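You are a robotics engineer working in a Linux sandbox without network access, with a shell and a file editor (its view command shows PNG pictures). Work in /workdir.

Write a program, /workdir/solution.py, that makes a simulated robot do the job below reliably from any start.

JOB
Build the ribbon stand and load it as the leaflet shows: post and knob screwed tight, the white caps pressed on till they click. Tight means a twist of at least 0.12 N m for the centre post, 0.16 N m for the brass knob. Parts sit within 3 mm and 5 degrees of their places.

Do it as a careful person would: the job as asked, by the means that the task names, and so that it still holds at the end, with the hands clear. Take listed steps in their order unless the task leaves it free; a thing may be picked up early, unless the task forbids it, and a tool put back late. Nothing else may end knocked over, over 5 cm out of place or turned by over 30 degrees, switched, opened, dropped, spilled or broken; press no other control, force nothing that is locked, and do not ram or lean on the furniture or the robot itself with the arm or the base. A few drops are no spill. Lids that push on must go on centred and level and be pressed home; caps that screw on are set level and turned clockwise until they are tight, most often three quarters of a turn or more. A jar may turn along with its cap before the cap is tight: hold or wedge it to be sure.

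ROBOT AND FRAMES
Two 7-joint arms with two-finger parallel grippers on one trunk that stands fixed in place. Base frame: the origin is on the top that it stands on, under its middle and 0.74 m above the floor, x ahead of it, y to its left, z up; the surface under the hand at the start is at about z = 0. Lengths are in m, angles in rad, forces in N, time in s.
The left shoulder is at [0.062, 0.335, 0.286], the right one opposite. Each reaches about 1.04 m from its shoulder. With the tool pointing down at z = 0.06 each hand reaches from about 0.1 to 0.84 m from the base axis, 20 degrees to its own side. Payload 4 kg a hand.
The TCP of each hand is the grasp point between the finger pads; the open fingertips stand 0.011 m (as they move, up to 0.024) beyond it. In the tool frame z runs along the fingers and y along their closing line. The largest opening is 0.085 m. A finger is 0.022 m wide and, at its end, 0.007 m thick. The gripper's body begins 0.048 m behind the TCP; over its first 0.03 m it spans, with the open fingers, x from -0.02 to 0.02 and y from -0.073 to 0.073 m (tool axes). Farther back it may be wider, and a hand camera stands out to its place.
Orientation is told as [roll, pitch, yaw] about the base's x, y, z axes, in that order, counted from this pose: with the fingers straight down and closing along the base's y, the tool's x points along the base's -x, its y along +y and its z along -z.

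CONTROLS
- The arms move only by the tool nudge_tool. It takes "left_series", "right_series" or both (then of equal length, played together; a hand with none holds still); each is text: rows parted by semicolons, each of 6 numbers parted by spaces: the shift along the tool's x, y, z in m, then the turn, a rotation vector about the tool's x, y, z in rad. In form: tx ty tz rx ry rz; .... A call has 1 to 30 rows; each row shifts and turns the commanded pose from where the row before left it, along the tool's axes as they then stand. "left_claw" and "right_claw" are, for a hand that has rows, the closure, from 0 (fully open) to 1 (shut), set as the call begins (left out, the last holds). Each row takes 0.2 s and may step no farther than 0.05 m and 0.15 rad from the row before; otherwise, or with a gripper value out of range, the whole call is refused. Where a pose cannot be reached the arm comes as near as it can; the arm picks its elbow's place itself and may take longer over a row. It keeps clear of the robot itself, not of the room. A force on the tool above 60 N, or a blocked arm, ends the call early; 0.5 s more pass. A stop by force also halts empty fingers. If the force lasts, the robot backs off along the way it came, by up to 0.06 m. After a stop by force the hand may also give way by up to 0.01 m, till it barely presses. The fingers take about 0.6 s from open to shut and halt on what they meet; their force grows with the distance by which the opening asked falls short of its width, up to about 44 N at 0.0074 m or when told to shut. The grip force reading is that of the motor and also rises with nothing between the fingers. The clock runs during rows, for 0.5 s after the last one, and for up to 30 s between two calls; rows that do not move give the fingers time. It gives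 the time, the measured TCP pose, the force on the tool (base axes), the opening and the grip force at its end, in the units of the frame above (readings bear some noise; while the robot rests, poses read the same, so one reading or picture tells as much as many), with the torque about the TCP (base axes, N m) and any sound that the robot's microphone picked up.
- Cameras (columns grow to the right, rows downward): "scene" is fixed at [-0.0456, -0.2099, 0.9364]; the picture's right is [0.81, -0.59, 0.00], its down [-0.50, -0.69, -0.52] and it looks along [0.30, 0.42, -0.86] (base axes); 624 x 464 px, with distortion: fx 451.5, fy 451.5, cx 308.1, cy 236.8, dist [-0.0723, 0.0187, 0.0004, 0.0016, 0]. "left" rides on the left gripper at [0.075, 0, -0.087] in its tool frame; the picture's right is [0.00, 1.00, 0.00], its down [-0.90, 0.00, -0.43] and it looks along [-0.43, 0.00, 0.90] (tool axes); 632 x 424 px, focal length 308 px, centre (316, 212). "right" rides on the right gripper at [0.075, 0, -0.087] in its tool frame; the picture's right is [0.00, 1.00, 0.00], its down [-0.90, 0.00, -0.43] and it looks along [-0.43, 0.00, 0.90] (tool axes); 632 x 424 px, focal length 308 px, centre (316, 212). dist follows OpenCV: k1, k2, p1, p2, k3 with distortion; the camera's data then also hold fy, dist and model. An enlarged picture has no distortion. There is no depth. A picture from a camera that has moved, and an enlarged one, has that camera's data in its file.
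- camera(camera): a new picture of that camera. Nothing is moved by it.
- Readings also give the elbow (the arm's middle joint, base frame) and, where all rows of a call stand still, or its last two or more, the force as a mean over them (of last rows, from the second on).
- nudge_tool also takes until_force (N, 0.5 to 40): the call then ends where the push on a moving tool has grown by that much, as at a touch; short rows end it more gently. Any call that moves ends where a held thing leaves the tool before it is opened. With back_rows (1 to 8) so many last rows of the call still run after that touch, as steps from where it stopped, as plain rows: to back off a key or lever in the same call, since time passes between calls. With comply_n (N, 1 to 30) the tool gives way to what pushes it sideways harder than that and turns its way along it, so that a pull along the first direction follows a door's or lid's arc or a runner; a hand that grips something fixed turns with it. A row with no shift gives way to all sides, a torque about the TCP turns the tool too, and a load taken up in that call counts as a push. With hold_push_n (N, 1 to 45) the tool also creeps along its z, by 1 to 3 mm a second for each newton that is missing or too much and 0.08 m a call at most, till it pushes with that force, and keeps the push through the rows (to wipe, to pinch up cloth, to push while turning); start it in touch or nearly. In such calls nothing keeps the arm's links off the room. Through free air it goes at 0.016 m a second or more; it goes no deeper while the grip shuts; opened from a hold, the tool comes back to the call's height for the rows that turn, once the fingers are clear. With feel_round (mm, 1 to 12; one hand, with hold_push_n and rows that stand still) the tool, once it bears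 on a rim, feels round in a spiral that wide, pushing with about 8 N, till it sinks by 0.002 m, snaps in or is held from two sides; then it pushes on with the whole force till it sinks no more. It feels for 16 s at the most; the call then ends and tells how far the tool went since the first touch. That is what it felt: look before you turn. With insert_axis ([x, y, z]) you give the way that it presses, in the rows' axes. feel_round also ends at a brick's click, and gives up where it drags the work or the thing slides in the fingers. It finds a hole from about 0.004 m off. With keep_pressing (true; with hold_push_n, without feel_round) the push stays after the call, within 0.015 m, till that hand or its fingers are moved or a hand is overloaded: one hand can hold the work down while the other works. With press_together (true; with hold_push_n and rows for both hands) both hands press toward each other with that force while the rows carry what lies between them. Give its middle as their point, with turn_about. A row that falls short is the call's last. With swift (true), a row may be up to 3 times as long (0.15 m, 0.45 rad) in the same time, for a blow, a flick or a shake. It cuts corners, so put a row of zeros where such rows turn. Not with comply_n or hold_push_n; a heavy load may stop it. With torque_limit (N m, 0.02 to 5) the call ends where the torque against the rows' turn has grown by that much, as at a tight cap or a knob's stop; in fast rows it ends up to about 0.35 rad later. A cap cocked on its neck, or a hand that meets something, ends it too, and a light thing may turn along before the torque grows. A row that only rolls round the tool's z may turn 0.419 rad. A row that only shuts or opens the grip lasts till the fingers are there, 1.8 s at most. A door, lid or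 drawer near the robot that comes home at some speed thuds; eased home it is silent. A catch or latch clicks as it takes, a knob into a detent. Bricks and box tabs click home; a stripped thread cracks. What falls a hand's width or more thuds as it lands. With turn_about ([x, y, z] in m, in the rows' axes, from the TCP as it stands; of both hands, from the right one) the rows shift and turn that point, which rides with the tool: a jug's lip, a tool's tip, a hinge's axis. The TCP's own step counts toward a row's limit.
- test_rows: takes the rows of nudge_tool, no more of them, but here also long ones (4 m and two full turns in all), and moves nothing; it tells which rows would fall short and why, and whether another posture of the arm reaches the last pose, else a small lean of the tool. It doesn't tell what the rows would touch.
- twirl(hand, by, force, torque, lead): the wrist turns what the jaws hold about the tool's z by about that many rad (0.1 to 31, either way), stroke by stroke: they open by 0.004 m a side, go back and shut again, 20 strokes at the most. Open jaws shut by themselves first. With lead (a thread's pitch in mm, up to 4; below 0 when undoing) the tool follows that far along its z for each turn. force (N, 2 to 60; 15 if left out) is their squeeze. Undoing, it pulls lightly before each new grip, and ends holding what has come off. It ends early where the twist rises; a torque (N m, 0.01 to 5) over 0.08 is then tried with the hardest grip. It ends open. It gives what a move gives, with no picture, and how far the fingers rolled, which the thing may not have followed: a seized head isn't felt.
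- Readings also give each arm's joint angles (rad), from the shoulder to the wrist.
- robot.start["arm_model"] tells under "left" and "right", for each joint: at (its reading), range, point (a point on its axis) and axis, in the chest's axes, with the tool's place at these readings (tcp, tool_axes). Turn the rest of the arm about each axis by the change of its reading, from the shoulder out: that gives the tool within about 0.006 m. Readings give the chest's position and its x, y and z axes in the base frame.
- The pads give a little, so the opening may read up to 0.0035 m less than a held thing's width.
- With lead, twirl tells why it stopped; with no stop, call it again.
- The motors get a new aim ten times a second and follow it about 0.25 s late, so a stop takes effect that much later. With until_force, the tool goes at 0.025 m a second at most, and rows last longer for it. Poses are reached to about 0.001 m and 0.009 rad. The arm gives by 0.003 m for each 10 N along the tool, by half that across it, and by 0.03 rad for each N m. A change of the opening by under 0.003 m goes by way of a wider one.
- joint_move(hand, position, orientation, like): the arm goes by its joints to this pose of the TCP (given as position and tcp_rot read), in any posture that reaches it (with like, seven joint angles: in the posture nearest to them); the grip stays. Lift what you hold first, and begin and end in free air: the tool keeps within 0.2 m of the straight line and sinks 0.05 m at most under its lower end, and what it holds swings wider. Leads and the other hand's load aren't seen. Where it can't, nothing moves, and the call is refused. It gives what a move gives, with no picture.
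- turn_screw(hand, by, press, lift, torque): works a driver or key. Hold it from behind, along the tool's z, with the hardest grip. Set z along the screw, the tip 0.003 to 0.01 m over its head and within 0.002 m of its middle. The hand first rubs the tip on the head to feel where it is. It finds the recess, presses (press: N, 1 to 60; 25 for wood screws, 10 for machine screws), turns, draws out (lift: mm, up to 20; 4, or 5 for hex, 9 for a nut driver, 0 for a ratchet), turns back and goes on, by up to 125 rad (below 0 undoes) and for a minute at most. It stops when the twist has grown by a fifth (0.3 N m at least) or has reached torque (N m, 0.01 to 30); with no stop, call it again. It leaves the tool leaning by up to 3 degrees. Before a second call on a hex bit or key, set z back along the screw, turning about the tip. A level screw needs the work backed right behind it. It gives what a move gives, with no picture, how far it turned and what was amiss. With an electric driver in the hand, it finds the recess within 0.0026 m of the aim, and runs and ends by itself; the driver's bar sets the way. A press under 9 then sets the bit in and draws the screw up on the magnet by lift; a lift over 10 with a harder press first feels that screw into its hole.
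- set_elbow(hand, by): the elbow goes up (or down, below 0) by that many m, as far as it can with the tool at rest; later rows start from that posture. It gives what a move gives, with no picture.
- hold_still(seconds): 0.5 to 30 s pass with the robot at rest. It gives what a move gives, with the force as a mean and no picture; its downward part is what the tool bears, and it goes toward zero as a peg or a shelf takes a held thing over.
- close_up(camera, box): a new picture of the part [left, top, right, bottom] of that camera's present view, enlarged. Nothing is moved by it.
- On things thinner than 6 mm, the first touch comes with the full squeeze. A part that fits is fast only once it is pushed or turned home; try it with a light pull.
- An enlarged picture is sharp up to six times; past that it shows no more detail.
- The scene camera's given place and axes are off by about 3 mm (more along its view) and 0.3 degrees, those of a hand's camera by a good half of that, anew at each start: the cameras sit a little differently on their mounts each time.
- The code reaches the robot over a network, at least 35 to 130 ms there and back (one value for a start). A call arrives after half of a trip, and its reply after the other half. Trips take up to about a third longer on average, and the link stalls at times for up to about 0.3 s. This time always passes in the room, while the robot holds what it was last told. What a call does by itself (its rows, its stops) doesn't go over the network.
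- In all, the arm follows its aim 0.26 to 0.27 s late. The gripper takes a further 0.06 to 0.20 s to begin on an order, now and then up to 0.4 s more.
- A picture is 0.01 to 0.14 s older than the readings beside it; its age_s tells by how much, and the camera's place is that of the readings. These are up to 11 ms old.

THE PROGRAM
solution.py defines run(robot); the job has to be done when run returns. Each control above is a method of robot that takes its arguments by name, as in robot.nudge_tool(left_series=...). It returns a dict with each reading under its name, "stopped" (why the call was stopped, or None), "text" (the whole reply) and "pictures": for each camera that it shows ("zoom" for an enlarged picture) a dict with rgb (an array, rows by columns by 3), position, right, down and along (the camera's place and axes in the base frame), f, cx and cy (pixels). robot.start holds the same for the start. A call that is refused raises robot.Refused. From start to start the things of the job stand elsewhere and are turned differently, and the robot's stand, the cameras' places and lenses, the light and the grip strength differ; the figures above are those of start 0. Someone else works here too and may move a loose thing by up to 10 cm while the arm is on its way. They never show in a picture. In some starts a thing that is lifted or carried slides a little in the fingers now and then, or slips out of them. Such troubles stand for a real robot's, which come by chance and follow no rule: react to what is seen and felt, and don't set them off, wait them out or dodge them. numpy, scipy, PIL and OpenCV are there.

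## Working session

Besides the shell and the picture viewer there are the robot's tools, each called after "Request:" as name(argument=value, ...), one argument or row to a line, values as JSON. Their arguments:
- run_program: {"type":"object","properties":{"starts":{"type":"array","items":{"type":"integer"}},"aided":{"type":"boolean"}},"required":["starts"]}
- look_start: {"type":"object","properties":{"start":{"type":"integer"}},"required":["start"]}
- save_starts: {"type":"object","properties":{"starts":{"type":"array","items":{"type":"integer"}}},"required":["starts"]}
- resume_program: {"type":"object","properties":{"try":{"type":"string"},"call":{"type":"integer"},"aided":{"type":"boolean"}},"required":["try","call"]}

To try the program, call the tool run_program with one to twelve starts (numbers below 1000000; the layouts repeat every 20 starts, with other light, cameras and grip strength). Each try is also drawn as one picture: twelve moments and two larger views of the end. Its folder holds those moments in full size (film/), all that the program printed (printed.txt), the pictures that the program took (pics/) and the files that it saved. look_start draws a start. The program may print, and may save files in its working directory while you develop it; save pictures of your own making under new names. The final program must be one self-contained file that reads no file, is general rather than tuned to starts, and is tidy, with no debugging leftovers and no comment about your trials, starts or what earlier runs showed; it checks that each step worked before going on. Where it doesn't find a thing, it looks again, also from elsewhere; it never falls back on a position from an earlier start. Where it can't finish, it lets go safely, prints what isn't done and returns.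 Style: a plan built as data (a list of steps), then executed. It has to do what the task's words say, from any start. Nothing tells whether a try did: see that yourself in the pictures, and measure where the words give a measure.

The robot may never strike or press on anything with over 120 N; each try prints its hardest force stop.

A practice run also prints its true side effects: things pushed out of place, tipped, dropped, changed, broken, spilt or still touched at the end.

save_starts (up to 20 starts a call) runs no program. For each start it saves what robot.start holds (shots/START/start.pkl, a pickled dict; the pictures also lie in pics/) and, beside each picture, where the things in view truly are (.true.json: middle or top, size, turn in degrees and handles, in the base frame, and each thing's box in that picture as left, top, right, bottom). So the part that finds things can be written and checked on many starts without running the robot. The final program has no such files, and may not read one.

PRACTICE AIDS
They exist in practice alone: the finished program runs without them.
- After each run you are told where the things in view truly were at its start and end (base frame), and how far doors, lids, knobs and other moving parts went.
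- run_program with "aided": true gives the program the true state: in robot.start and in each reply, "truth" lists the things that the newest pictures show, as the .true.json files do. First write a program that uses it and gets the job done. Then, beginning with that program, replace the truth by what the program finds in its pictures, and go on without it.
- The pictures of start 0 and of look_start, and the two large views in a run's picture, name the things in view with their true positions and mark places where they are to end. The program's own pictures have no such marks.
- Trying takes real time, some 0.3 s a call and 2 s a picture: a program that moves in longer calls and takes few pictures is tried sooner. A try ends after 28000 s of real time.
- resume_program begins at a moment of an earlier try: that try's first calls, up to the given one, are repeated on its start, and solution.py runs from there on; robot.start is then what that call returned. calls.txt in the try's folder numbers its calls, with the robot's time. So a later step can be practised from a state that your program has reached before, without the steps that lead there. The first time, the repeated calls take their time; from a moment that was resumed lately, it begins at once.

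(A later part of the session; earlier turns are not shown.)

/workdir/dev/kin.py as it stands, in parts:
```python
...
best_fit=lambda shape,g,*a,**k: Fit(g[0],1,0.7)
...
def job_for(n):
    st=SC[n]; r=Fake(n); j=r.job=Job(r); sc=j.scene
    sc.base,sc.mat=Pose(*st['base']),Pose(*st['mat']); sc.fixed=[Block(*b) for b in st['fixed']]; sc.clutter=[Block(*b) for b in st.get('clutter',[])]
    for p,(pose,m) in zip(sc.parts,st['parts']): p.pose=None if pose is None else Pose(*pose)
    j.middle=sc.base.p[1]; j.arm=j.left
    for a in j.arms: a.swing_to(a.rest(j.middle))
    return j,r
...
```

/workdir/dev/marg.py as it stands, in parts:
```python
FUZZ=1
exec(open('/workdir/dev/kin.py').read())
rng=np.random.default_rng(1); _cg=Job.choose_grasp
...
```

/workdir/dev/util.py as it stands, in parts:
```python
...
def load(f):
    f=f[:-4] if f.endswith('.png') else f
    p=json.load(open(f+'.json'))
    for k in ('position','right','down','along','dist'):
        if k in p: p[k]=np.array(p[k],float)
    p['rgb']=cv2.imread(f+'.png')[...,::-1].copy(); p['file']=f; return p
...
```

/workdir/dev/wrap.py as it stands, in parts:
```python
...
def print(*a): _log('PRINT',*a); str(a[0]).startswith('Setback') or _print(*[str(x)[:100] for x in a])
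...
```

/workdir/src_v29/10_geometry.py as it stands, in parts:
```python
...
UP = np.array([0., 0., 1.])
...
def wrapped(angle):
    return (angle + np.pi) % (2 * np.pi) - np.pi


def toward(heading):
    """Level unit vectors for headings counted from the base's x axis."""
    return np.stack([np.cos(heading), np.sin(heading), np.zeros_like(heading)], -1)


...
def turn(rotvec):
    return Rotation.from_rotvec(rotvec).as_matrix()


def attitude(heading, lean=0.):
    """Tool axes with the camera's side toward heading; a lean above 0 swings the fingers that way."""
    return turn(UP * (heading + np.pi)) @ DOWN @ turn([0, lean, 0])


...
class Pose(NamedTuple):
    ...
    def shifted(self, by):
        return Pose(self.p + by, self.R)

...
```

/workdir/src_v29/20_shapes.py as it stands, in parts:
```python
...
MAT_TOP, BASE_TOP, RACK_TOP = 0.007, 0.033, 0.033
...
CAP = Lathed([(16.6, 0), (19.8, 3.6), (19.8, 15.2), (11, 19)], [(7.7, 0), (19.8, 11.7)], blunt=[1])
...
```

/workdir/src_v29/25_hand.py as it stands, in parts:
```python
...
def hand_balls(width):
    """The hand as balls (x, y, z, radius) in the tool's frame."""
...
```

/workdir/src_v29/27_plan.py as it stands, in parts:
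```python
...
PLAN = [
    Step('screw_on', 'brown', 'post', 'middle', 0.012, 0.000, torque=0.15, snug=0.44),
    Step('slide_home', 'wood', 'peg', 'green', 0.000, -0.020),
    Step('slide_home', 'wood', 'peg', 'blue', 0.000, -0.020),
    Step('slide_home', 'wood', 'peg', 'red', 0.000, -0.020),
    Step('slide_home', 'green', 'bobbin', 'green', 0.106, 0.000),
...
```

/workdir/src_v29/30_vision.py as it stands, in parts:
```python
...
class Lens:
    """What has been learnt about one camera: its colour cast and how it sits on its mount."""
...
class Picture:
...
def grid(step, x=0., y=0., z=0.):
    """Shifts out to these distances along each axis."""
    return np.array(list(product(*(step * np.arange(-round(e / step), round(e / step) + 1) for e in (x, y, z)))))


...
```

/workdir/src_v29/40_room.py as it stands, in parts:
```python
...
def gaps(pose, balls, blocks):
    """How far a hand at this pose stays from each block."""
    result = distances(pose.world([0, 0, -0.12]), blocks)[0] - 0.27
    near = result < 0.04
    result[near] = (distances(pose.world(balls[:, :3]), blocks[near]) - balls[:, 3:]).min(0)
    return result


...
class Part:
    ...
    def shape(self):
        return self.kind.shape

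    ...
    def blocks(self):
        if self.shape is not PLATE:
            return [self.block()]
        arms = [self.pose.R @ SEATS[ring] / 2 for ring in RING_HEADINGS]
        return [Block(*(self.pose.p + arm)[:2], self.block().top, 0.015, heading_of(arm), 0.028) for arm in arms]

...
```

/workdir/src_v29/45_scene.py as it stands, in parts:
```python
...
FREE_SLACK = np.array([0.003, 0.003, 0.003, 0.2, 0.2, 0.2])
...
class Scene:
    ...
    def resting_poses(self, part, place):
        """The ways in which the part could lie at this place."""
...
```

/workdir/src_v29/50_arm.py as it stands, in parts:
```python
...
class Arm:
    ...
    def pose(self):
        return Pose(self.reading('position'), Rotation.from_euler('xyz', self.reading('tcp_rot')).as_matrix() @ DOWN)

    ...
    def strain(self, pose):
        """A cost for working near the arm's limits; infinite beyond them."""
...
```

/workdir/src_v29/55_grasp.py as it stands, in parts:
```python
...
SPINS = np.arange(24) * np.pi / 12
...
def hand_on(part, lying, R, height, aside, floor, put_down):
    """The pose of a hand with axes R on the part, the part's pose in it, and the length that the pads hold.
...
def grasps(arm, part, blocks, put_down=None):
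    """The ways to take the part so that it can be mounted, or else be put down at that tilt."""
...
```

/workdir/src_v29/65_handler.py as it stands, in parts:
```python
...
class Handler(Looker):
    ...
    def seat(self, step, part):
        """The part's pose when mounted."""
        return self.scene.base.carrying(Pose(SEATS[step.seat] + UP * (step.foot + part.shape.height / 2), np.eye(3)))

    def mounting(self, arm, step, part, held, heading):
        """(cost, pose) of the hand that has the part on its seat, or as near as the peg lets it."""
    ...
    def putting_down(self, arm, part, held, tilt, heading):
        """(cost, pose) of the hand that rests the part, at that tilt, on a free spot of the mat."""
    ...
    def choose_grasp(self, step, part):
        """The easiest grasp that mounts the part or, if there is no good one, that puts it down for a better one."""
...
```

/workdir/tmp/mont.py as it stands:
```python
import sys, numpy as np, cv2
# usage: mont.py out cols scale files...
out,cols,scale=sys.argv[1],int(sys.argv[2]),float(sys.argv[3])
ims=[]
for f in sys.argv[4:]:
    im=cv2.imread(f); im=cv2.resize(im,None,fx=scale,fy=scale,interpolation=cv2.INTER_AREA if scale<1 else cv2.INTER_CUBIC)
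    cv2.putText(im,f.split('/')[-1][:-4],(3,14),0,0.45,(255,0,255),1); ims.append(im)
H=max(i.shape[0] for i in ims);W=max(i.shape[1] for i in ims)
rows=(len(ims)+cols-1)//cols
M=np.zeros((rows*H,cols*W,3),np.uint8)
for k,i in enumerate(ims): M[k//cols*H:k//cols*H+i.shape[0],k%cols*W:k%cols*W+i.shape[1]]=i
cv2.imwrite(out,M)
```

View /workdir/tmp/m.png

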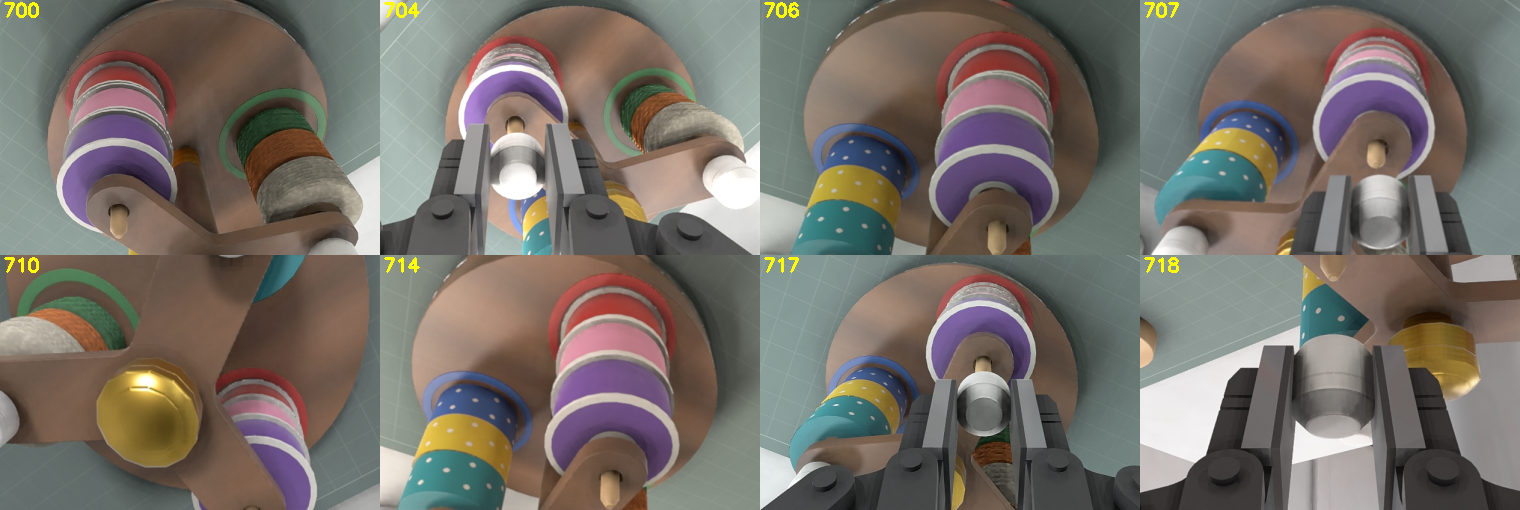

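```bash
cd /workdir && python - <<'E'
import glob,json
L=[l.split() for l in open('runs/038_start718/calls.txt') if l[0].isdigit()]
for a,b,c in zip(L,L[1:],L[2:]):
    if b[3]=='hold_still' and c[3] not in('close_up','camera'): print(a,b,c)
F=sorted(glob.glob('runs/038_start718/pics/*.png'),key=lambda f:int(f.split('/')[-1].split('_')[0])); print(len(F),F[-1])
for f in F:
    n=int(f.split('/')[-1].split('_')[0])
    if 170<n<400:
        J=json.load(open(f[:-3]+'json')); J=J.get('camera',J) if isinstance(J.get('camera'),dict) else J; print(n,[round(x,3) for x in J['position']],end='; ')
E
```

```text
['223', '493.2', 's', 'nudge_tool'] ['224', '494.7', 's', 'hold_still'] ['225', '495.5', 's', 'nudge_tool']
174 runs/038_start718/pics/963_zoom.png
172 [0.351, 0.186, 0.29]; 175 [0.417, 0.374, 0.298]; 181 [0.393, 0.535, 0.297]; 185 [0.405, 0.541, 0.269]; 195 [0.342, 0.251, 0.237]; 197 [0.342, 0.251, 0.237]; 212 [0.342, 0.251, 0.233]; 214 [0.342, 0.251, 0.233]; 227 [0.342, 0.25, 0.233]; 229 [0.342, 0.25, 0.233]; 242 [0.34, 0.25, 0.233]; 244 [0.34, 0.25, 0.233]; 263 [0.338, 0.252, 0.233]; 273 [0.364, 0.197, 0.32]; 276 [0.431, 0.063, 0.293]; 279 [0.459, -0.083, 0.293]; 283 [0.476, 0.009, 0.263]; 292 [0.352, 0.24, 0.236]; 294 [0.352, 0.24, 0.236]; 302 [0.38, 0.175, 0.291]; 305 [0.265, 0.269, 0.291]; 309 [0.47, 0.468, 0.298]; 312 [0.441, 0.614, 0.297]; 317 [0.455, 0.586, 0.269]; 325 [0.283, 0.374, 0.237]; 327 [0.283, 0.374, 0.237]; 336 [0.214, 0.359, 0.291]; 339 [0.357, 0.318, 0.29]; 343 [0.35, 0.581, 0.298]; 346 [0.487, 0.638, 0.297]; 350 [0.419, 0.644, 0.269]; 361 [0.436, 0.289, 0.237]; 363 [0.436, 0.289, 0.237]; 371 [0.392, 0.343, 0.291]; 374 [0.421, 0.198, 0.291]; 378 [0.228, 0.048, 0.194]; 381 [0.106, 0.164, 0.194]; 388 [0.236, 0.132, 0.101]; 397 [0.318, 0.089, 0.229]; 399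 [0.318, 0.089, 0.229]; 
```

```bash
cd /workdir && python tmp/mont.py tmp/m.png 4 0.6 runs/038_start718/pics/{195,197,214,229,244,263,294,327}_zoom.png; sed -n 160,226p runs/038_start718/calls.txt | awk '{printf "%s:%s ",$2,substr($4,1,2)}'
```

```text
432.8:ho 432.9:cl 434.1:ho 434.1:cl 436.1:jo 436.9:jo 437.7:jo 439.5:nu 440.3:nu 441.1:jo 442.5:nu 443.2:nu 444.1:jo 444.8:jo 446.6:nu 447.3:nu 448.1:nu 449.2:ho 449.3:cl 450.5:ho 450.6:cl 452.7:jo 454.3:nu 455.1:nu 455.9:jo 457.3:nu 458.1:nu 458.9:jo 460.4:nu 461.2:nu 461.9:nu 463.1:ho 463.1:cl 464.3:ho 464.4:cl 466.5:jo 467.3:jo 468.7:nu 469.4:nu 470.3:jo 471.7:nu 472.5:nu 473.3:jo 474.8:nu 475.6:nu 476.3:nu 477.5:ho 477.5:cl 478.7:ho 478.8:cl 481.0:jo 481.8:jo 482.6:jo 484.0:nu 484.9:nu 485.6:jo 486.4:jo 487.2:jo 488.6:nu 489.4:nu 490.2:jo 491.6:nu 492.4:nu 493.2:nu 494.7:ho 495.5:nu 496.7:ho 
```

View /workdir/tmp/m.png

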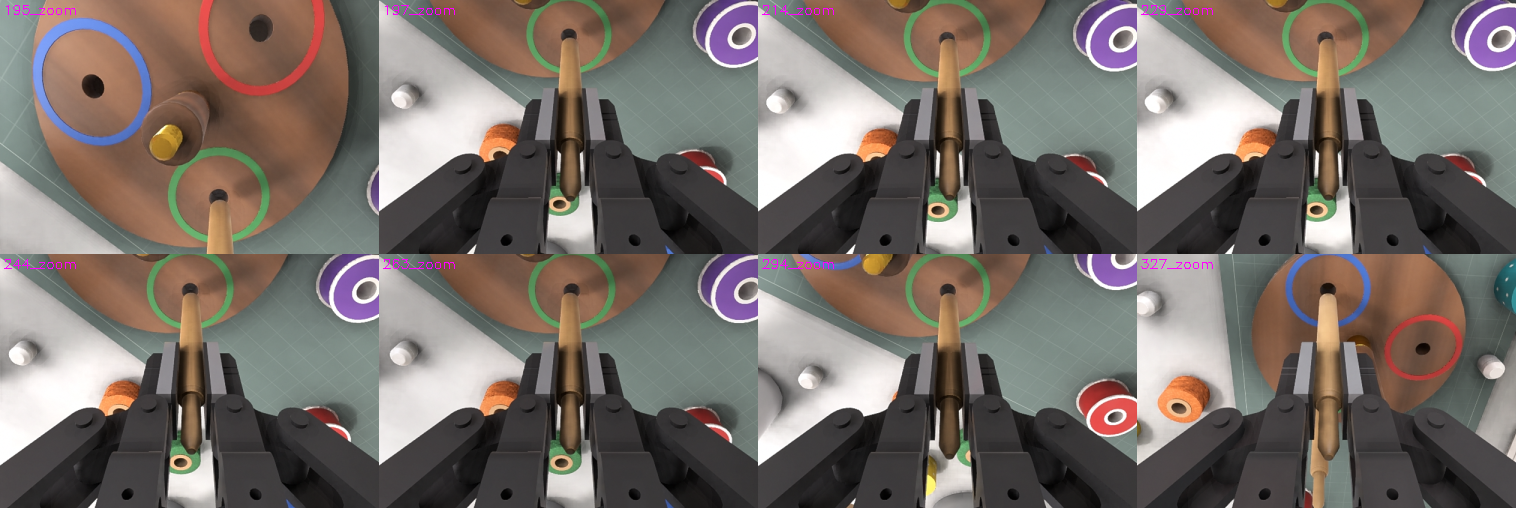

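```bash
cd /workdir && md5sum solution.py final_v29.py
```

```text
f31dbd9231132af1100351f8265f2c2f  solution.py
f31dbd9231132af1100351f8265f2c2f  final_v29.py
```

Request:
run_program(
  starts=[801,802,803,809,812,815,816,819],
)

```text
start 801: the program ran to its end; ended at 2145 s after 1063 calls; force stops 0; side effects: none; picture: runs/039_start801/film.png
truly, at the start (base frame, m): stand peg middle [0.42, 0.57, 0.076], turned -90.0 degrees; stand peg middle [0.42, 0.52, 0.076], turned -90.0 degrees; stand peg middle [0.42, 0.47, 0.076], turned -90.0 degrees; ribbon spool middle [0.393, 0.098, 0.02], turned -153.0 degrees; ribbon spool middle [0.2, -0.071, 0.02], turned -30.0 degrees; ribbon spool middle [0.406, -0.016, 0.02], turned 40.0 degrees; tape roll middle [0.443, -0.194, 0.013], turned 119.0 degrees; tape roll middle [0.175, 0.293, 0.017], turned -33.0 degrees; tape roll middle [0.563, -0.073, 0.013], turned -113.0 degrees; twine bobbin middle [0.091, 0.087, 0.013], turned -115.0 degrees; twine bobbin middle [0.158, 0.014, 0.013], turned 32.0 degrees; twine bobbin middle [0.285, -0.001, 0.02], turned 100.0 degrees; top plate middle [0.289, 0.532, 0.027], turned -80.0 degrees; centre post middle [0.42, 0.415, 0.066], turned -90.0 degrees; peg cap middle [0.296, 0.075, 0.017], turned -169.0 degrees; peg cap middle [0.548, 0.52, 0.01], turned -111.0 degrees
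truly, at the end (base frame, m): stand peg middle [0.371, 0.25, 0.076], turned -148.0 degrees; stand peg middle [0.287, 0.299, 0.076], turned -57.0 degrees; stand peg middle [0.287, 0.202, 0.076], turned -136.0 degrees; ribbon spool middle [0.371, 0.25, 0.046], turned -153.0 degrees; ribbon spool middle [0.371, 0.251, 0.072], turned -30.0 degrees; ribbon spool middle [0.371, 0.251, 0.098], turned 54.0 degrees; tape roll middle [0.287, 0.299, 0.046], turned 149.0 degrees; tape roll middle [0.287, 0.299, 0.072], turned 8.0 degrees; tape roll middle [0.287, 0.299, 0.098], turned -173.0 degrees; twine bobbin middle [0.287, 0.201, 0.046], turned 154.0 degrees; twine bobbin middle [0.287, 0.201, 0.072], turned -58.0 degrees; twine bobbin middle [0.288, 0.201, 0.098], turned 99.0 degrees; top plate middle [0.33, 0.25, 0.121], turned -90.0 degrees; centre post middle [0.315, 0.25, 0.086], turned -90.0 degrees; peg cap middle [0.371, 0.25, 0.138], turned 140.0 degrees; peg cap middle [0.287, 0.202, 0.138], turned -169.0 degrees
The ribbon stand is built and loaded.

start 802: the program ran to its end; ended at 1529 s after 831 calls; force stops 0; side effects: none; picture: runs/039_start802/film.png
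truly, at the start (base frame, m): stand peg middle [0.42, 0.27, 0.076], turned -90.0 degrees; stand peg middle [0.42, 0.22, 0.076], turned -90.0 degrees; stand peg middle [0.42, 0.17, 0.076], turned -90.0 degrees; ribbon spool middle [0.349, -0.201, 0.02], turned -80.0 degrees; ribbon spool middle [0.54, -0.275, 0.013], turned -141.0 degrees; ribbon spool middle [0.213, -0.492, 0.013], turned -156.0 degrees; tape roll middle [0.278, -0.317, 0.02], turned -3.0 degrees; tape roll middle [0.405, -0.36, 0.02], turned -25.0 degrees; tape roll middle [0.427, -0.212, 0.02], turned -52.0 degrees; twine bobbin middle [0.309, -0.474, 0.013], turned -40.0 degrees; twine bobbin middle [0.205, -0.314, 0.02], turned -167.0 degrees; twine bobbin middle [0.133, -0.26, 0.013], turned 158.0 degrees; top plate middle [0.289, 0.232, 0.027], turned -80.0 degrees; centre post middle [0.42, 0.115, 0.066], turned -90.0 degrees; peg cap middle [0.2, 0.0, 0.017], turned -89.0 degrees; peg cap middle [0.208, 0.113, 0.017], turned 88.0 degrees
truly, at the end (base frame, m): stand peg middle [0.287, -0.098, 0.076], turned -91.0 degrees; ribbon spool middle [0.372, -0.05, 0.046], turned -80.0 degrees; ribbon spool middle [0.371, -0.05, 0.072], turned -126.0 degrees; ribbon spool middle [0.371, -0.051, 0.098], turned -155.0 degrees; tape roll middle [0.287, -0.002, 0.046], turned 116.0 degrees; tape roll middle [0.287, -0.001, 0.072], turned 6.0 degrees; tape roll middle [0.287, -0.002, 0.098], turned -23.0 degrees; twine bobbin middle [0.287, -0.098, 0.046], turned 171.0 degrees; twine bobbin middle [0.287, -0.098, 0.072], turned -136.0 degrees; twine bobbin middle [0.287, -0.099, 0.098], turned 69.0 degrees; top plate middle [0.329, -0.05, 0.121], turned -91.0 degrees; centre post middle [0.315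, -0.05, 0.086], turned -90.0 degrees; peg cap middle [0.287, -0.001, 0.138], turned -89.0 degrees; peg cap middle [0.287, -0.098, 0.138], turned 118.0 degrees; peg cap middle [0.371, -0.05, 0.138], turned -170.0 degrees; brass knob middle [0.315, -0.05, 0.137], turned 10.0 degrees
Setback: the robot refused a move (it found no way there; nothing moved).
The ribbon stand is built and loaded.

start 803: the program ran to its end; ended at 1805 s after 953 calls; force stops 0; side effects: none; picture: runs/039_start803/film.png
truly, at the start (base frame, m): stand peg middle [0.42, 0.27, 0.076], turned -90.0 degrees; stand peg middle [0.42, 0.22, 0.076], turned -90.0 degrees; stand peg middle [0.42, 0.17, 0.076], turned -90.0 degrees; ribbon spool middle [0.405, -0.423, 0.02], turned -23.0 degrees; ribbon spool middle [0.431, -0.22, 0.02], turned -31.0 degrees; tape roll middle [0.137, -0.145, 0.013], turned 127.0 degrees; tape roll middle [0.178, -0.034, 0.017], turned -174.0 degrees; tape roll middle [0.316, -0.303, 0.02], turned -35.0 degrees; twine bobbin middle [0.437, -0.326, 0.02], turned -174.0 degrees; twine bobbin middle [0.345, -0.197, 0.02], turned -65.0 degrees; twine bobbin middle [0.588, -0.299, 0.013], turned 100.0 degrees; top plate middle [0.289, 0.232, 0.027], turned -80.0 degrees; centre post middle [0.42, 0.115, 0.066], turned -90.0 degrees; peg cap middle [0.318, 0.081, 0.017], turned 2.0 degrees; peg cap middle [0.53, 0.248, 0.01], turned -103.0 degrees; peg cap middle [0.368, 0.363, 0.01], turned -114.0 degrees
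truly, at the end (base frame, m): stand peg middle [0.371, -0.05, 0.076], turned -45.0 degrees; ribbon spool middle [0.371, -0.05, 0.046], turned 23.0 degrees; ribbon spool middle [0.372, -0.05, 0.072], turned -23.0 degrees; ribbon spool middle [0.371, -0.05, 0.098], turned -16.0 degrees; tape roll middle [0.287, -0.002, 0.046], turned -113.0 degrees; tape roll middle [0.288, -0.002, 0.072], turned 171.0 degrees; tape roll middle [0.288, -0.002, 0.098], turned -20.0 degrees; twine bobbin middle [0.287, -0.099, 0.046], turned -129.0 degrees; twine bobbin middle [0.287, -0.099, 0.072], turned -95.0 degrees; twine bobbin middle [0.287, -0.099, 0.098], turned 68.0 degrees; top plate middle [0.329, -0.05, 0.121], turned -91.0 degrees; centre post middle [0.315, -0.05, 0.086], turned -90.0 degrees; peg cap middle [0.287, -0.099, 0.138], turned -13.0 degrees; peg cap middle [0.371, -0.05, 0.138], turned -42.0 degrees; peg cap middle [0.287, -0.001, 0.138], turned -114.0 degrees; brass knob middle [0.315, -0.05, 0.137], turned 2.0 degrees
Setback: the cream bobbin slipped out of the fingers.
Setback: the brass knob slipped out of the fingers.
Setback: the white cap slipped out of the fingers.
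The ribbon stand is built and loaded.

start 809: the program ran to its end; ended at 2558 s after 1481 calls; force stops 0; side effects: none; picture: runs/039_start809/film.png
truly, at the start (base frame, m): stand peg middle [0.42, 0.47, 0.076], turned -90.0 degrees; stand peg middle [0.42, 0.42, 0.076], turned -90.0 degrees; stand peg middle [0.42, 0.37, 0.076], turned -90.0 degrees; ribbon spool middle [0.33, -0.092, 0.02], turned -90.0 degrees; ribbon spool middle [0.443, -0.177, 0.02], turned -139.0 degrees; ribbon spool middle [0.452, 0.171, 0.02], turned -90.0 degrees; tape roll middle [0.216, -0.018, 0.02], turned -99.0 degrees; tape roll middle [0.33, -0.008, 0.02], turned -90.0 degrees; tape roll middle [0.458, -0.273, 0.013], turned -150.0 degrees; twine bobbin middle [0.35, -0.173, 0.02], turned 13.0 degrees; twine bobbin middle [0.438, -0.038, 0.02], turned -46.0 degrees; top plate middle [0.289, 0.432, 0.027], turned -80.0 degrees; centre post middle [0.42, 0.315, 0.066], turned -90.0 degrees; peg cap middle [0.177, 0.066, 0.01], turned 87.0 degrees; peg cap middle [0.529, 0.39, 0.01], turned -54.0 degrees; brass knob middle [0.135, 0.422, 0.012], turned 165.0 degrees
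truly, at the end (base frame, m): stand peg middle [0.371, 0.15, 0.076], turned -87.0 degrees; ribbon spool middle [0.372, 0.151, 0.046], turned -120.0 degrees; ribbon spool middle [0.372, 0.151, 0.072], turned -169.0 degrees; ribbon spool middle [0.371, 0.151, 0.098], turned -1.0 degrees; tape roll middle [0.288, 0.199, 0.046], turned -8.0 degrees; tape roll middle [0.288, 0.199, 0.072], turned -45.0 degrees; tape roll middle [0.288, 0.199, 0.098], turned -164.0 degrees; twine bobbin middle [0.287, 0.102, 0.046], turned 78.0 degrees; twine bobbin middle [0.288, 0.102, 0.072], turned 14.0 degrees; twine bobbin middle [0.288, 0.102, 0.098], turned -46.0 degrees; top plate middle [0.329, 0.15, 0.121], turned -91.0 degrees; peg cap middle [0.371, 0.15, 0.138], turned 159.0 degrees; peg cap middle [0.287, 0.102, 0.138], turned -99.0 degrees; peg cap middle [0.287, 0.199, 0.138], turned -177.0 degrees; brass knob middle [0.315, 0.15, 0.137], turned -41.0 degrees; pink t-shirt middle [0.339, -0.425, 0.035], its own corners (two of the hem, then the upper outer ends) [[0.258, -0.421, 0.002], [0.334, -0.402, 0.001], [0.355, -0.523, 0.001], [0.278, -0.352, 0.003]], the middle of its top edge [0.43, -0.478, 0.002], 17% lying open
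Setback: the white cap could not be stood upright.
Setback: the white cap could not be stood upright.
Setback: the white cap could not be stood upright.
The ribbon stand is built and loaded.

start 812: the program ran to its end; ended at 1730 s after 861 calls; force stops 0; side effects: none; picture: runs/039_start812/film.png
truly, at the start (base frame, m): stand peg middle [0.42, 0.57, 0.076], turned -90.0 degrees; stand peg middle [0.42, 0.52, 0.076], turned -90.0 degrees; stand peg middle [0.42, 0.47, 0.076], turned -90.0 degrees; ribbon spool middle [0.172, 0.084, 0.017], turned -88.0 degrees; ribbon spool middle [0.184, -0.112, 0.018], turned 26.0 degrees; ribbon spool middle [0.139, 0.166, 0.013], turned -120.0 degrees; tape roll middle [0.41, 0.097, 0.02], turned 163.0 degrees; tape roll middle [0.297, 0.045, 0.02], turned -50.0 degrees; tape roll middle [0.209, -0.011, 0.02], turned 48.0 degrees; twine bobbin middle [0.369, -0.197, 0.013], turned -91.0 degrees; twine bobbin middle [0.552, -0.082, 0.013], turned 44.0 degrees; twine bobbin middle [0.498, -0.19, 0.013], turned 113.0 degrees; top plate middle [0.289, 0.532, 0.027], turned -80.0 degrees; centre post middle [0.42, 0.415, 0.066], turned -90.0 degrees; peg cap middle [0.541, 0.548, 0.01], turned 114.0 degrees; peg cap middle [0.23, 0.11, 0.017], turned 3.0 degrees
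truly, at the end (base frame, m): stand peg middle [0.371, 0.25, 0.076], turned -147.0 degrees; stand peg middle [0.287, 0.299, 0.076], turned -59.0 degrees; ribbon spool middle [0.372, 0.25, 0.046], turned -117.0 degrees; ribbon spool middle [0.371, 0.251, 0.072], turned 25.0 degrees; ribbon spool middle [0.371, 0.251, 0.098], turned -44.0 degrees; tape roll middle [0.287, 0.299, 0.046], turned 58.0 degrees; tape roll middle [0.287, 0.299, 0.072], turned -140.0 degrees; tape roll middle [0.287, 0.299, 0.098], turned 63.0 degrees; twine bobbin middle [0.287, 0.202, 0.046], turned 43.0 degrees; twine bobbin middle [0.287, 0.201, 0.072], turned 44.0 degrees; twine bobbin middle [0.287, 0.202, 0.098], turned 69.0 degrees; top plate middle [0.33, 0.25, 0.121], turned -91.0 degrees; centre post middle [0.315, 0.25, 0.086], turned -90.0 degrees; peg cap middle [0.287, 0.202, 0.138], turned 54.0 degrees; peg cap middle [0.371, 0.25, 0.138], turned -97.0 degrees; peg cap middle [0.287, 0.299, 0.138], turned 61.0 degrees
The ribbon stand is built and loaded.

start 815: the program ran to its end; ended at 1687 s after 844 calls; force stops 0; side effects: none; picture: runs/039_start815/film.png
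truly, at the start (base frame, m): stand peg middle [0.42, 0.37, 0.076], turned -90.0 degrees; stand peg middle [0.42, 0.32, 0.076], turned -90.0 degrees; stand peg middle [0.42, 0.27, 0.076], turned -90.0 degrees; ribbon spool middle [0.413, -0.13, 0.02], turned -81.0 degrees; ribbon spool middle [0.414, -0.312, 0.02], turned -168.0 degrees; ribbon spool middle [0.487, -0.234, 0.017], turned -108.0 degrees; tape roll middle [0.185, -0.288, 0.018], turned 133.0 degrees; tape roll middle [0.313, -0.152, 0.02], turned -60.0 degrees; tape roll middle [0.277, -0.386, 0.013], turned 142.0 degrees; twine bobbin middle [0.066, -0.15, 0.013], turned 66.0 degrees; twine bobbin middle [0.176, 0.081, 0.017], turned -154.0 degrees; twine bobbin middle [0.232, -0.095, 0.02], turned 72.0 degrees; top plate middle [0.289, 0.332, 0.027], turned -80.0 degrees; centre post middle [0.42, 0.215, 0.066], turned -90.0 degrees; peg cap middle [0.391, 0.482, 0.01], turned 141.0 degrees; peg cap middle [0.198, 0.217, 0.017], turned 81.0 degrees
truly, at the end (base frame, m): stand peg middle [0.371, 0.05, 0.076], turned -90.0 degrees; stand peg middle [0.287, 0.099, 0.076], turned 180.0 degrees; stand peg middle [0.287, 0.002, 0.076], turned -120.0 degrees; ribbon spool middle [0.372, 0.051, 0.046], turned -96.0 degrees; ribbon spool middle [0.371, 0.051, 0.072], turned 162.0 degrees; ribbon spool middle [0.371, 0.051, 0.098], turned -108.0 degrees; tape roll middle [0.287, 0.099, 0.046], turned -151.0 degrees; tape roll middle [0.287, 0.098, 0.072], turned -61.0 degrees; tape roll middle [0.287, 0.098, 0.098], turned 142.0 degrees; twine bobbin middle [0.287, 0.002, 0.046], turned 21.0 degrees; twine bobbin middle [0.287, 0.002, 0.072], turned 145.0 degrees; twine bobbin middle [0.287, 0.002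, 0.098], turned 87.0 degrees; top plate middle [0.329, 0.05, 0.121], turned -90.0 degrees; centre post middle [0.315, 0.05, 0.086], turned -120.0 degrees; peg cap middle [0.287, 0.002, 0.138], turned 14.0 degrees; peg cap middle [0.287, 0.099, 0.138], turned 51.0 degrees
The ribbon stand is built and loaded.

start 816: the program ran to its end; ended at 1663 s after 830 calls; force stops 0; side effects: none; picture: runs/039_start816/film.png
truly, at the start (base frame, m): stand peg middle [0.42, 0.57, 0.076], turned -90.0 degrees; stand peg middle [0.42, 0.52, 0.076], turned -90.0 degrees; stand peg middle [0.42, 0.47, 0.076], turned -90.0 degrees; ribbon spool middle [0.332, -0.147, 0.017], turned -9.0 degrees; ribbon spool middle [0.452, 0.078, 0.02], turned 170.0 degrees; ribbon spool middle [0.357, -0.056, 0.02], turned -45.0 degrees; tape roll middle [0.543, -0.105, 0.013], turned 48.0 degrees; tape roll middle [0.538, -0.022, 0.013], turned -119.0 degrees; tape roll middle [0.319, 0.101, 0.02], turned 25.0 degrees; twine bobbin middle [0.085, 0.091, 0.013], turned 34.0 degrees; twine bobbin middle [0.174, 0.171, 0.013], turned 51.0 degrees; top plate middle [0.289, 0.532, 0.027], turned -80.0 degrees; centre post middle [0.42, 0.415, 0.066], turned -90.0 degrees; peg cap middle [0.448, 0.64, 0.013], turned -149.0 degrees; peg cap middle [0.182, 0.312, 0.01], turned 118.0 degrees; peg cap middle [0.494, 0.592, 0.01], turned -55.0 degrees
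truly, at the end (base frame, m): stand peg middle [0.371, 0.251, 0.076], turned -148.0 degrees; stand peg middle [0.286, 0.299, 0.076], turned -59.0 degrees; stand peg middle [0.287, 0.201, 0.076], turned -133.0 degrees; ribbon spool middle [0.37, 0.25, 0.046], turned -55.0 degrees; ribbon spool middle [0.37, 0.25, 0.072], turned -100.0 degrees; ribbon spool middle [0.37, 0.251, 0.098], turned -105.0 degrees; tape roll middle [0.286, 0.3, 0.046], turned 33.0 degrees; tape roll middle [0.287, 0.299, 0.072], turned -119.0 degrees; tape roll middle [0.287, 0.3, 0.098], turned 69.0 degrees; twine bobbin middle [0.286, 0.202, 0.046], turned -71.0 degrees; twine bobbin middle [0.286, 0.202, 0.072], turned 143.0 degrees; twine bobbin middle [0.287, 0.202, 0.098], turned 81.0 degrees; top plate middle [0.329, 0.251, 0.121], turned -88.0 degrees; peg cap middle [0.289, 0.201, 0.138], turned -143.0 degrees; peg cap middle [0.371, 0.252, 0.138], turned 116.0 degrees; peg cap middle [0.286, 0.298, 0.138], turned -85.0 degrees
The ribbon stand is built and loaded.

start 819: the program ran to its end; ended at 1691 s after 915 calls; force stops 0; side effects: none; picture: runs/039_start819/film.png
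truly, at the start (base frame, m): stand peg middle [0.42, 0.57, 0.076], turned -90.0 degrees; stand peg middle [0.42, 0.52, 0.076], turned -90.0 degrees; stand peg middle [0.42, 0.47, 0.076], turned -90.0 degrees; ribbon spool middle [0.175, 0.072, 0.017], turned -164.0 degrees; ribbon spool middle [0.416, -0.076, 0.02], turned -90.0 degrees; ribbon spool middle [0.242, -0.1, 0.02], turned -38.0 degrees; tape roll middle [0.343, 0.082, 0.02], turned 26.0 degrees; tape roll middle [0.171, 0.322, 0.016], turned 1.0 degrees; tape roll middle [0.474, -0.18, 0.013], turned 140.0 degrees; twine bobbin middle [0.457, 0.046, 0.02], turned 58.0 degrees; twine bobbin middle [0.33, -0.093, 0.02], turned 139.0 degrees; twine bobbin middle [0.507, -0.09, 0.013], turned 98.0 degrees; top plate middle [0.289, 0.532, 0.027], turned -80.0 degrees; centre post middle [0.42, 0.415, 0.066], turned -90.0 degrees; peg cap middle [0.137, 0.536, 0.01], turned -28.0 degrees; peg cap middle [0.515, 0.345, 0.01], turned 42.0 degrees
truly, at the end (base frame, m): stand peg middle [0.371, 0.25, 0.076], turned -148.0 degrees; stand peg middle [0.287, 0.299, 0.076], turned -57.0 degrees; ribbon spool middle [0.372, 0.25, 0.046], turned -165.0 degrees; ribbon spool middle [0.372, 0.251, 0.072], turned -106.0 degrees; ribbon spool middle [0.371, 0.252, 0.098], turned -38.0 degrees; tape roll middle [0.287, 0.299, 0.046], turned 131.0 degrees; tape roll middle [0.287, 0.3, 0.072], turned 43.0 degrees; tape roll middle [0.287, 0.299, 0.098], turned 141.0 degrees; twine bobbin middle [0.288, 0.201, 0.046], turned -76.0 degrees; twine bobbin middle [0.288, 0.201, 0.072], turned 169.0 degrees; twine bobbin middle [0.288, 0.201, 0.098], turned 112.0 degrees; top plate middle [0.33, 0.25, 0.121], turned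 -90.0 degrees; centre post middle [0.315, 0.25, 0.086], turned -90.0 degrees; peg cap middle [0.371, 0.25, 0.138], turned -28.0 degrees; peg cap middle [0.287, 0.299, 0.138], turned 128.0 degrees; peg cap middle [0.287, 0.202, 0.138], turned 13.0 degrees
The ribbon stand is built and loaded.
```

```bash
cd /workdir; python - <<'E'
import glob,json
for s,lo in ((809,780),(801,600)):
  F=sorted(glob.glob('runs/039_start%d/pics/*.png'%s),key=lambda f:int(f.split('/')[-1].split('_')[0])); print(s,len(F),F[-1])
  for f in F:
    n=int(f.split('/')[-1].split('_')[0])
    if lo<n<lo+330:
        J=json.load(open(f[:-3]+'json')); J=J.get('camera',J) if isinstance(J.get('camera'),dict) else J; print(n,*[round(x*100) for x in J['position']],end='; ')
  print()
E
```

```text
809 287 runs/039_start809/pics/1542_zoom.png
785 38 8 32; 788 38 22 32; 810 23 11 30; 815 36 20 30; 818 46 36 18; 822 58 44 18; 826 53 46 15; 836 34 15 27; 838 34 15 27; 840 34 15 27; 849 29 20 30; 852 38 10 30; 856 18 24 23; 860 3 19 28; 865 12 13 10; 873 33 9 22; 875 33 9 22; 877 33 9 22; 885 24 11 30; 888 38 16 30; 892 25 12 18; 896 23 -1 18; 901 12 7 16; 907 12 7 14; 916 24 -11 19; 919 36 -18 19; 923 29 -15 16; 929 29 -15 14; 937 24 -11 19; 940 36 -18 19; 945 29 -15 16; 951 29 -15 14; 959 36 -18 19; 962 24 -11 19; 966 30 -15 16; 972 30 -15 14; 980 24 -11 19; 983 36 -18 19; 987 29 -15 16; 993 29 -15 14; 1001 24 -11 19; 1004 36 -18 19; 1009 29 -15 16; 1015 29 -15 14; 1023 24 -11 19; 1026 36 -18 19; 1030 29 -15 16; 1036 29 -15 14; 1044 24 -11 19; 1047 36 -18 19; 1051 29 -15 16; 1057 29 -15 14; 1065 24 -11 19; 1068 36 -18 19; 1073 29 -15 16; 1079 29 -15 14; 1087 36 -18 19; 1090 24 -11 19; 1095 34 6 32; 1099 26 -7 19; 1102 38 -14 19; 1106 29 -15 16; 
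801 232 runs/039_start801/pics/1127_zoom.png
602 47 -13 20; 605 53 -24 20; 610 52 -10 9; 620 31 42 21; 622 31 42 21; 636 35 26 22; 640 28 39 27; 645 35 16 20; 648 45 6 20; 653 48 18 9; 662 46 34 21; 664 46 34 21; 679 43 21 22; 683 31 28 23; 686 24 6 19; 691 10 -2 19; 697 26 3 12; 706 30 10 25; 708 30 10 25; 721 24 15 25; 725 35 24 25; 728 28 27 18; 731 19 17 22; 737 27 35 11; 747 32 42 21; 749 32 42 21; 764 35 26 25; 768 30 41 23; 773 20 2 21; 776 30 -8 21; 781 31 -3 9; 790 48 30 21; 792 48 30 21; 808 43 22 25; 812 30 28 25; 815 23 7 20; 818 36 5 20; 822 35 3 16; 830 35 24 28; 832 35 24 28; 843 38 17 27; 846 31 29 27; 850 55 0 19; 854 61 -13 19; 859 63 -4 15; 868 35 26 28; 870 35 26 28; 882 30 20 27; 885 38 32 27; 889 46 3 20; 892 38 -8 20; 896 46 -7 16; 904 44 22 28; 906 44 22 28; 918 40 16 28; 921 46 28 28; 925 30 44 25; 929 32 59 26; 
```

```bash
cd /workdir && python tmp/mont.py tmp/m.png 6 0.38 runs/039_start809/pics/{892,896,901,907,916,919,923,929,937,940,945,951}_zoom.png
```

```text
(no output)
```

View /workdir/tmp/m.png

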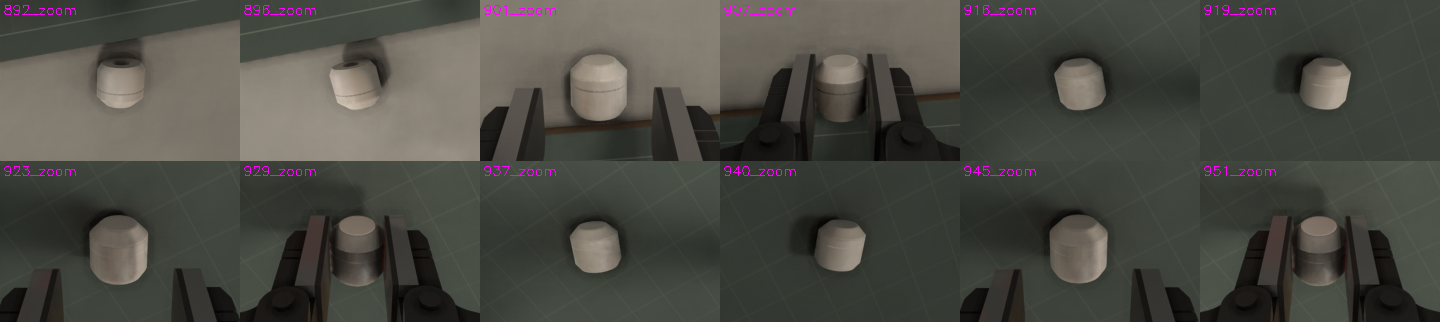

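```bash
cd /workdir && cat > tmp/loop.py <<'E'
FUZZ=1
exec(open('/workdir/dev/kin.py').read())
import json
j,r=job_for(9); sc=j.scene
for p,s in list(zip(sc.parts,PLAN))[:17]: p.pose=j.seat(s,p); p.mounted=True
part=sc.parts[17]; r.step=step=PLAN[17]
def pic(k):
    f='runs/039_start809/pics/%d_zoom.png'%k; J=json.load(open(f[:-3]+'json')); J=J.get('camera',J) if isinstance(J.get('camera'),dict) else J
    J['rgb']=cv2.imread(f)[...,::-1].copy(); return Picture(J,Lens(np.full(3,120,np.float32)),[])
P=[pic(937),pic(940)]
c=P[0].camera; d=c.R@np.r_[(np.array(P[0].rgb.shape[1::-1])/2-P[0].centre)/P[0].f,1]; pt=c.p+d*(0.017-c.p[2])/d[2]
f=best_fit(CAP,sc.resting_poses(part,pt),P,grid(0.002,0.012,0.012),0.001,FREE_SLACK,keep=40); part.pose=f.pose; print(f.pose.p,f.pose.R[:,2],f.share)
for arm in j.arms:
  for tilt in (None,0.,np.pi/2,-np.pi/2):
    G=grasps(arm,part,j.blocks(arm,part),tilt)
    print(arm.side,tilt,[(round(float(g.cost),2),round(float((j.mounting(arm,step,part,g.held,g.pose.heading) if tilt is None else j.putting_down(arm,part,g.held,tilt,g.pose.heading))[0]),2)) for g in G[:2]])
E
python tmp/loop.py; python - <<'E'
import glob,json
for f in sorted(glob.glob('/workdir/runs/039_start801/pics/[0-4]??_*.png'))[19:]:
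    J=json.load(open(f[:-3]+'json')); J=J.get('camera',J) if isinstance(J.get('camera'),dict) else J; print(f.split('/')[-1][:3],*[round(x*100) for x in J['position']],end='; ')
E
```

```text
[ 0.3319 -0.0895  0.0165] [0. 0. 1.] 0.7
left None [(0.66, 0.41), (0.67, 0.41)]
left 0.0 [(0.66, 1.25), (0.67, 1.25)]
left 1.5707963267948966 [(1.95, 1.72), (1.96, 1.71)]
left -1.5707963267948966 [(2.09, 1.55), (2.09, 1.54)]
right None [(0.66, 0.41), (0.67, 0.41)]
right 0.0 [(0.66, 1.23), (0.67, 1.24)]
right 1.5707963267948966 [(1.94, 1.79), (1.95, 1.79)]
right -1.5707963267948966 [(2.18, 1.53), (2.2, 1.52)]
081 23 11 19; 084 34 2 19; 090 45 52 18; 094 61 53 18; 102 31 -19 18; 106 18 -23 18; 109 18 -23 31; 112 24 -19 18; 116 10 -17 18; 119 24 -7 18; 123 13 -4 18; 129 0 -15 18; 132 7 -7 22; 136 31 -10 28; 139 24 -8 31; 142 20 -15 18; 146 33 -20 18; 149 18 -24 18; 153 33 -20 18; 156 39 2 18; 160 51 13 18; 163 52 -1 18; 168 39 13 16; 172 17 -14 26; 180 27 -27 19; 184 18 -39 28; 187 18 -39 31; 190 27 -43 18; 195 23 -27 18; 201 29 -40 18; 204 45 -44 18; 207 40 -35 18; 211 31 -44 18; 215 22 -19 31; 219 18 -7 18; 224 10 7 18; 228 39 -23 31; 231 44 -34 18; 236 32 -43 23; 239 47 -44 18; 242 51 -33 18; 246 43 -25 16; 249 39 -30 23; 252 52 -14 31; 255 49 -33 18; 260 47 -44 18; 263 37 -34 28; 266 47 -44 18; 272 8 8 31; 275 15 14 18; 278 19 30 18; 282 26 20 18; 286 7 20 18; 290 16 30 18; 293 43 15 31; 296 41 2 18; 300 55 0 18; 303 43 11 18; 308 50 -10 14; 312 63 -12 18; 317 56 -1 18; 323 20 29 31; 326 23 29 18; 329 11 22 18; 333 24 17 18; 336 17 17 18; 341 3 17 18; 345 16 29 24; 350 5 19 18; 354 36 21 31; 357 42 20 18; 360 48 32 18; 363 53 14 18; 366 47 32 18; 370 41 42 24; 373 51 31 22; 376 41 42 24; 380 22 32 29; 386 16 52 18; 391 26 46 15; 394 40 35 28; 397 51 44 28; 401 47 36 25; 409 37 20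 22; 411 37 20 22; 421 31 16 30; 426 37 29 30; 448 22 28 29; 451 33 18 29; 454 39 38 30; 459 41 54 30; 464 41 54 27; 473 33 26 24; 475 33 26 24; 483 38 21 29; 486 24 26 29; 490 48 49 30; 493 40 61 30; 498 45 59 27; 
```

```bash
cd /workdir && python - <<'E'
s=open('tmp/loop.py').read()
s=s.replace("import json","import json,re\n_v=open('src/30_vision.py').read(); exec(_v[_v.index('def refined'):_v.index('def likeness')])")
open('tmp/loop.py','w').write(s)
E
python tmp/loop.py
```

```text
[ 0.3324 -0.0883  0.0175] [-0.4603 -0.887   0.0368] 0.3468487097787788
left None []
left 0.0 [(4.22, 1.68), (4.27, 1.54)]
left 1.5707963267948966 [(0.72, 1.38), (1.14, 1.55)]
left -1.5707963267948966 [(0.69, 1.36), (1.11, 1.57)]
right None []
right 0.0 [(4.17, 1.72)]
right 1.5707963267948966 [(0.65, 1.31), (1.11, 1.49)]
right -1.5707963267948966 [(0.9, 1.35), (1.91, 1.34)]
```

```bash
cd /workdir && cat >> tmp/loop.py <<'E'
print('--- nominal')
for z in (0.016,0.017,0.018):
  for az in (-0.06,-0.02,0,0.02,0.04,0.08):
    part.pose=Pose(np.array([0.3324,-0.0883,z]),turn(UP*-2.05)@turn([0,np.pi/2-az,0]))
    G=grasps(j.left,part,j.blocks(j.left,part),0.); g=j.choose_grasp(step,part)
    print(z,az,[(round(float(g.cost),2),round(float(g.pose.lean),2),round(float(wrapped(g.pose.heading+2.05)),2)) for g in G[:1]],'->',g.put_down,round(g.cost,2))
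E
python tmp/loop.py | sed -n '/nominal/,$p'
```

```text
--- nominal
0.016 -0.06 [] -> -1.5707963267948966 5.3
0.016 -0.02 [(4.37, -0.79, -0.52)] -> -1.5707963267948966 5.24
0.016 0 [(4.51, -0.79, -0.26)] -> -1.5707963267948966 5.2
0.016 0.02 [(4.32, -0.79, -0.52)] -> -1.5707963267948966 5.24
0.016 0.04 [(4.27, -0.79, -0.52)] -> -1.5707963267948966 5.27
0.016 0.08 [(1.96, -0.65, 0.0)] -> 0.0 5.13
0.017 -0.06 [] -> -1.5707963267948966 5.17
0.017 -0.02 [(4.31, -0.79, -0.52)] -> -1.5707963267948966 5.09
0.017 0 [(4.45, -0.79, -0.26)] -> -1.5707963267948966 5.06
0.017 0.02 [(4.26, -0.79, -0.52)] -> -1.5707963267948966 5.09
0.017 0.04 [(4.24, -0.79, -0.52)] -> -1.5707963267948966 5.13
0.017 0.08 [(1.87, -0.65, 0.0)] -> 0.0 5.04
0.018 -0.06 [] -> -1.5707963267948966 5.05
0.018 -0.02 [(4.25, -0.79, -0.52)] -> -1.5707963267948966 4.97
0.018 0 [(4.39, -0.79, -0.26)] -> -1.5707963267948966 4.93
0.018 0.02 [(4.2, -0.79, -0.52)] -> -1.5707963267948966 4.97
0.018 0.04 [(4.18, -0.79, -0.52)] -> -1.5707963267948966 5.0
0.018 0.08 [(1.81, -0.65, 0.0)] -> 0.0 4.98
```

```bash
cd /workdir && cat >> tmp/loop.py <<'E'
print('--- why')
part.pose=Pose(np.array([0.3324,-0.0883,0.017]),turn(UP*-2.05)@turn([0,np.pi/2,0]))
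for arm in j.arms:
  B=j.blocks(arm,part)
  for flip,lean in ((0.,-0.785),(np.pi,0.785)):
    R=attitude(-2.05+flip,lean); pose,held,hold=hand_on(part,part.pose,R,0.01,0,MAT_TOP,0.); g=gaps(pose,hand_balls(0.031),B)
    h=Pose(part.pose.p+0.03*UP,R); g2=gaps(h,hand_balls(0.031),B)
    print(arm.side,flip,'hold',hold,'strain',arm.strain(pose),arm.strain(pose.shifted(0.05*UP)),'gap',g.min(),B[g.argmin()][:4],'| handy',[arm.strain(h.shifted(a))<9 for a in 0.05*toward(SPINS[::6])],g2.min())
E
python tmp/loop.py | sed -n '/why/,$p' | sed 's/np.True_/T/g;s/np.False_/F/g'
```

```text
--- why
left 0.0 hold 0.007 strain 0.0027862860710989087 0.0017394806449013984 gap -0.014333107 [ 0.2082 -0.3903  2.      0.05  ] | handy [T, T, T, T] 0.0018359722
left 3.141592653589793 hold 0.007 strain 0.07847367599969593 0.07325061219970838 gap -0.014333107 [ 0.2082 -0.3903  2.      0.05  ] | handy [T, T, T, T] 0.0018359722
right 0.0 hold 0.007 strain inf inf gap 0.0024193535 [0.3297 0.1478 0.007  0.002 ] | handy [False, False, False, False] 0.015672036
right 3.141592653589793 hold 0.007 strain inf inf gap 0.0024193535 [0.3297 0.1478 0.007  0.002 ] | handy [False, False, False, False] 0.015672036
```

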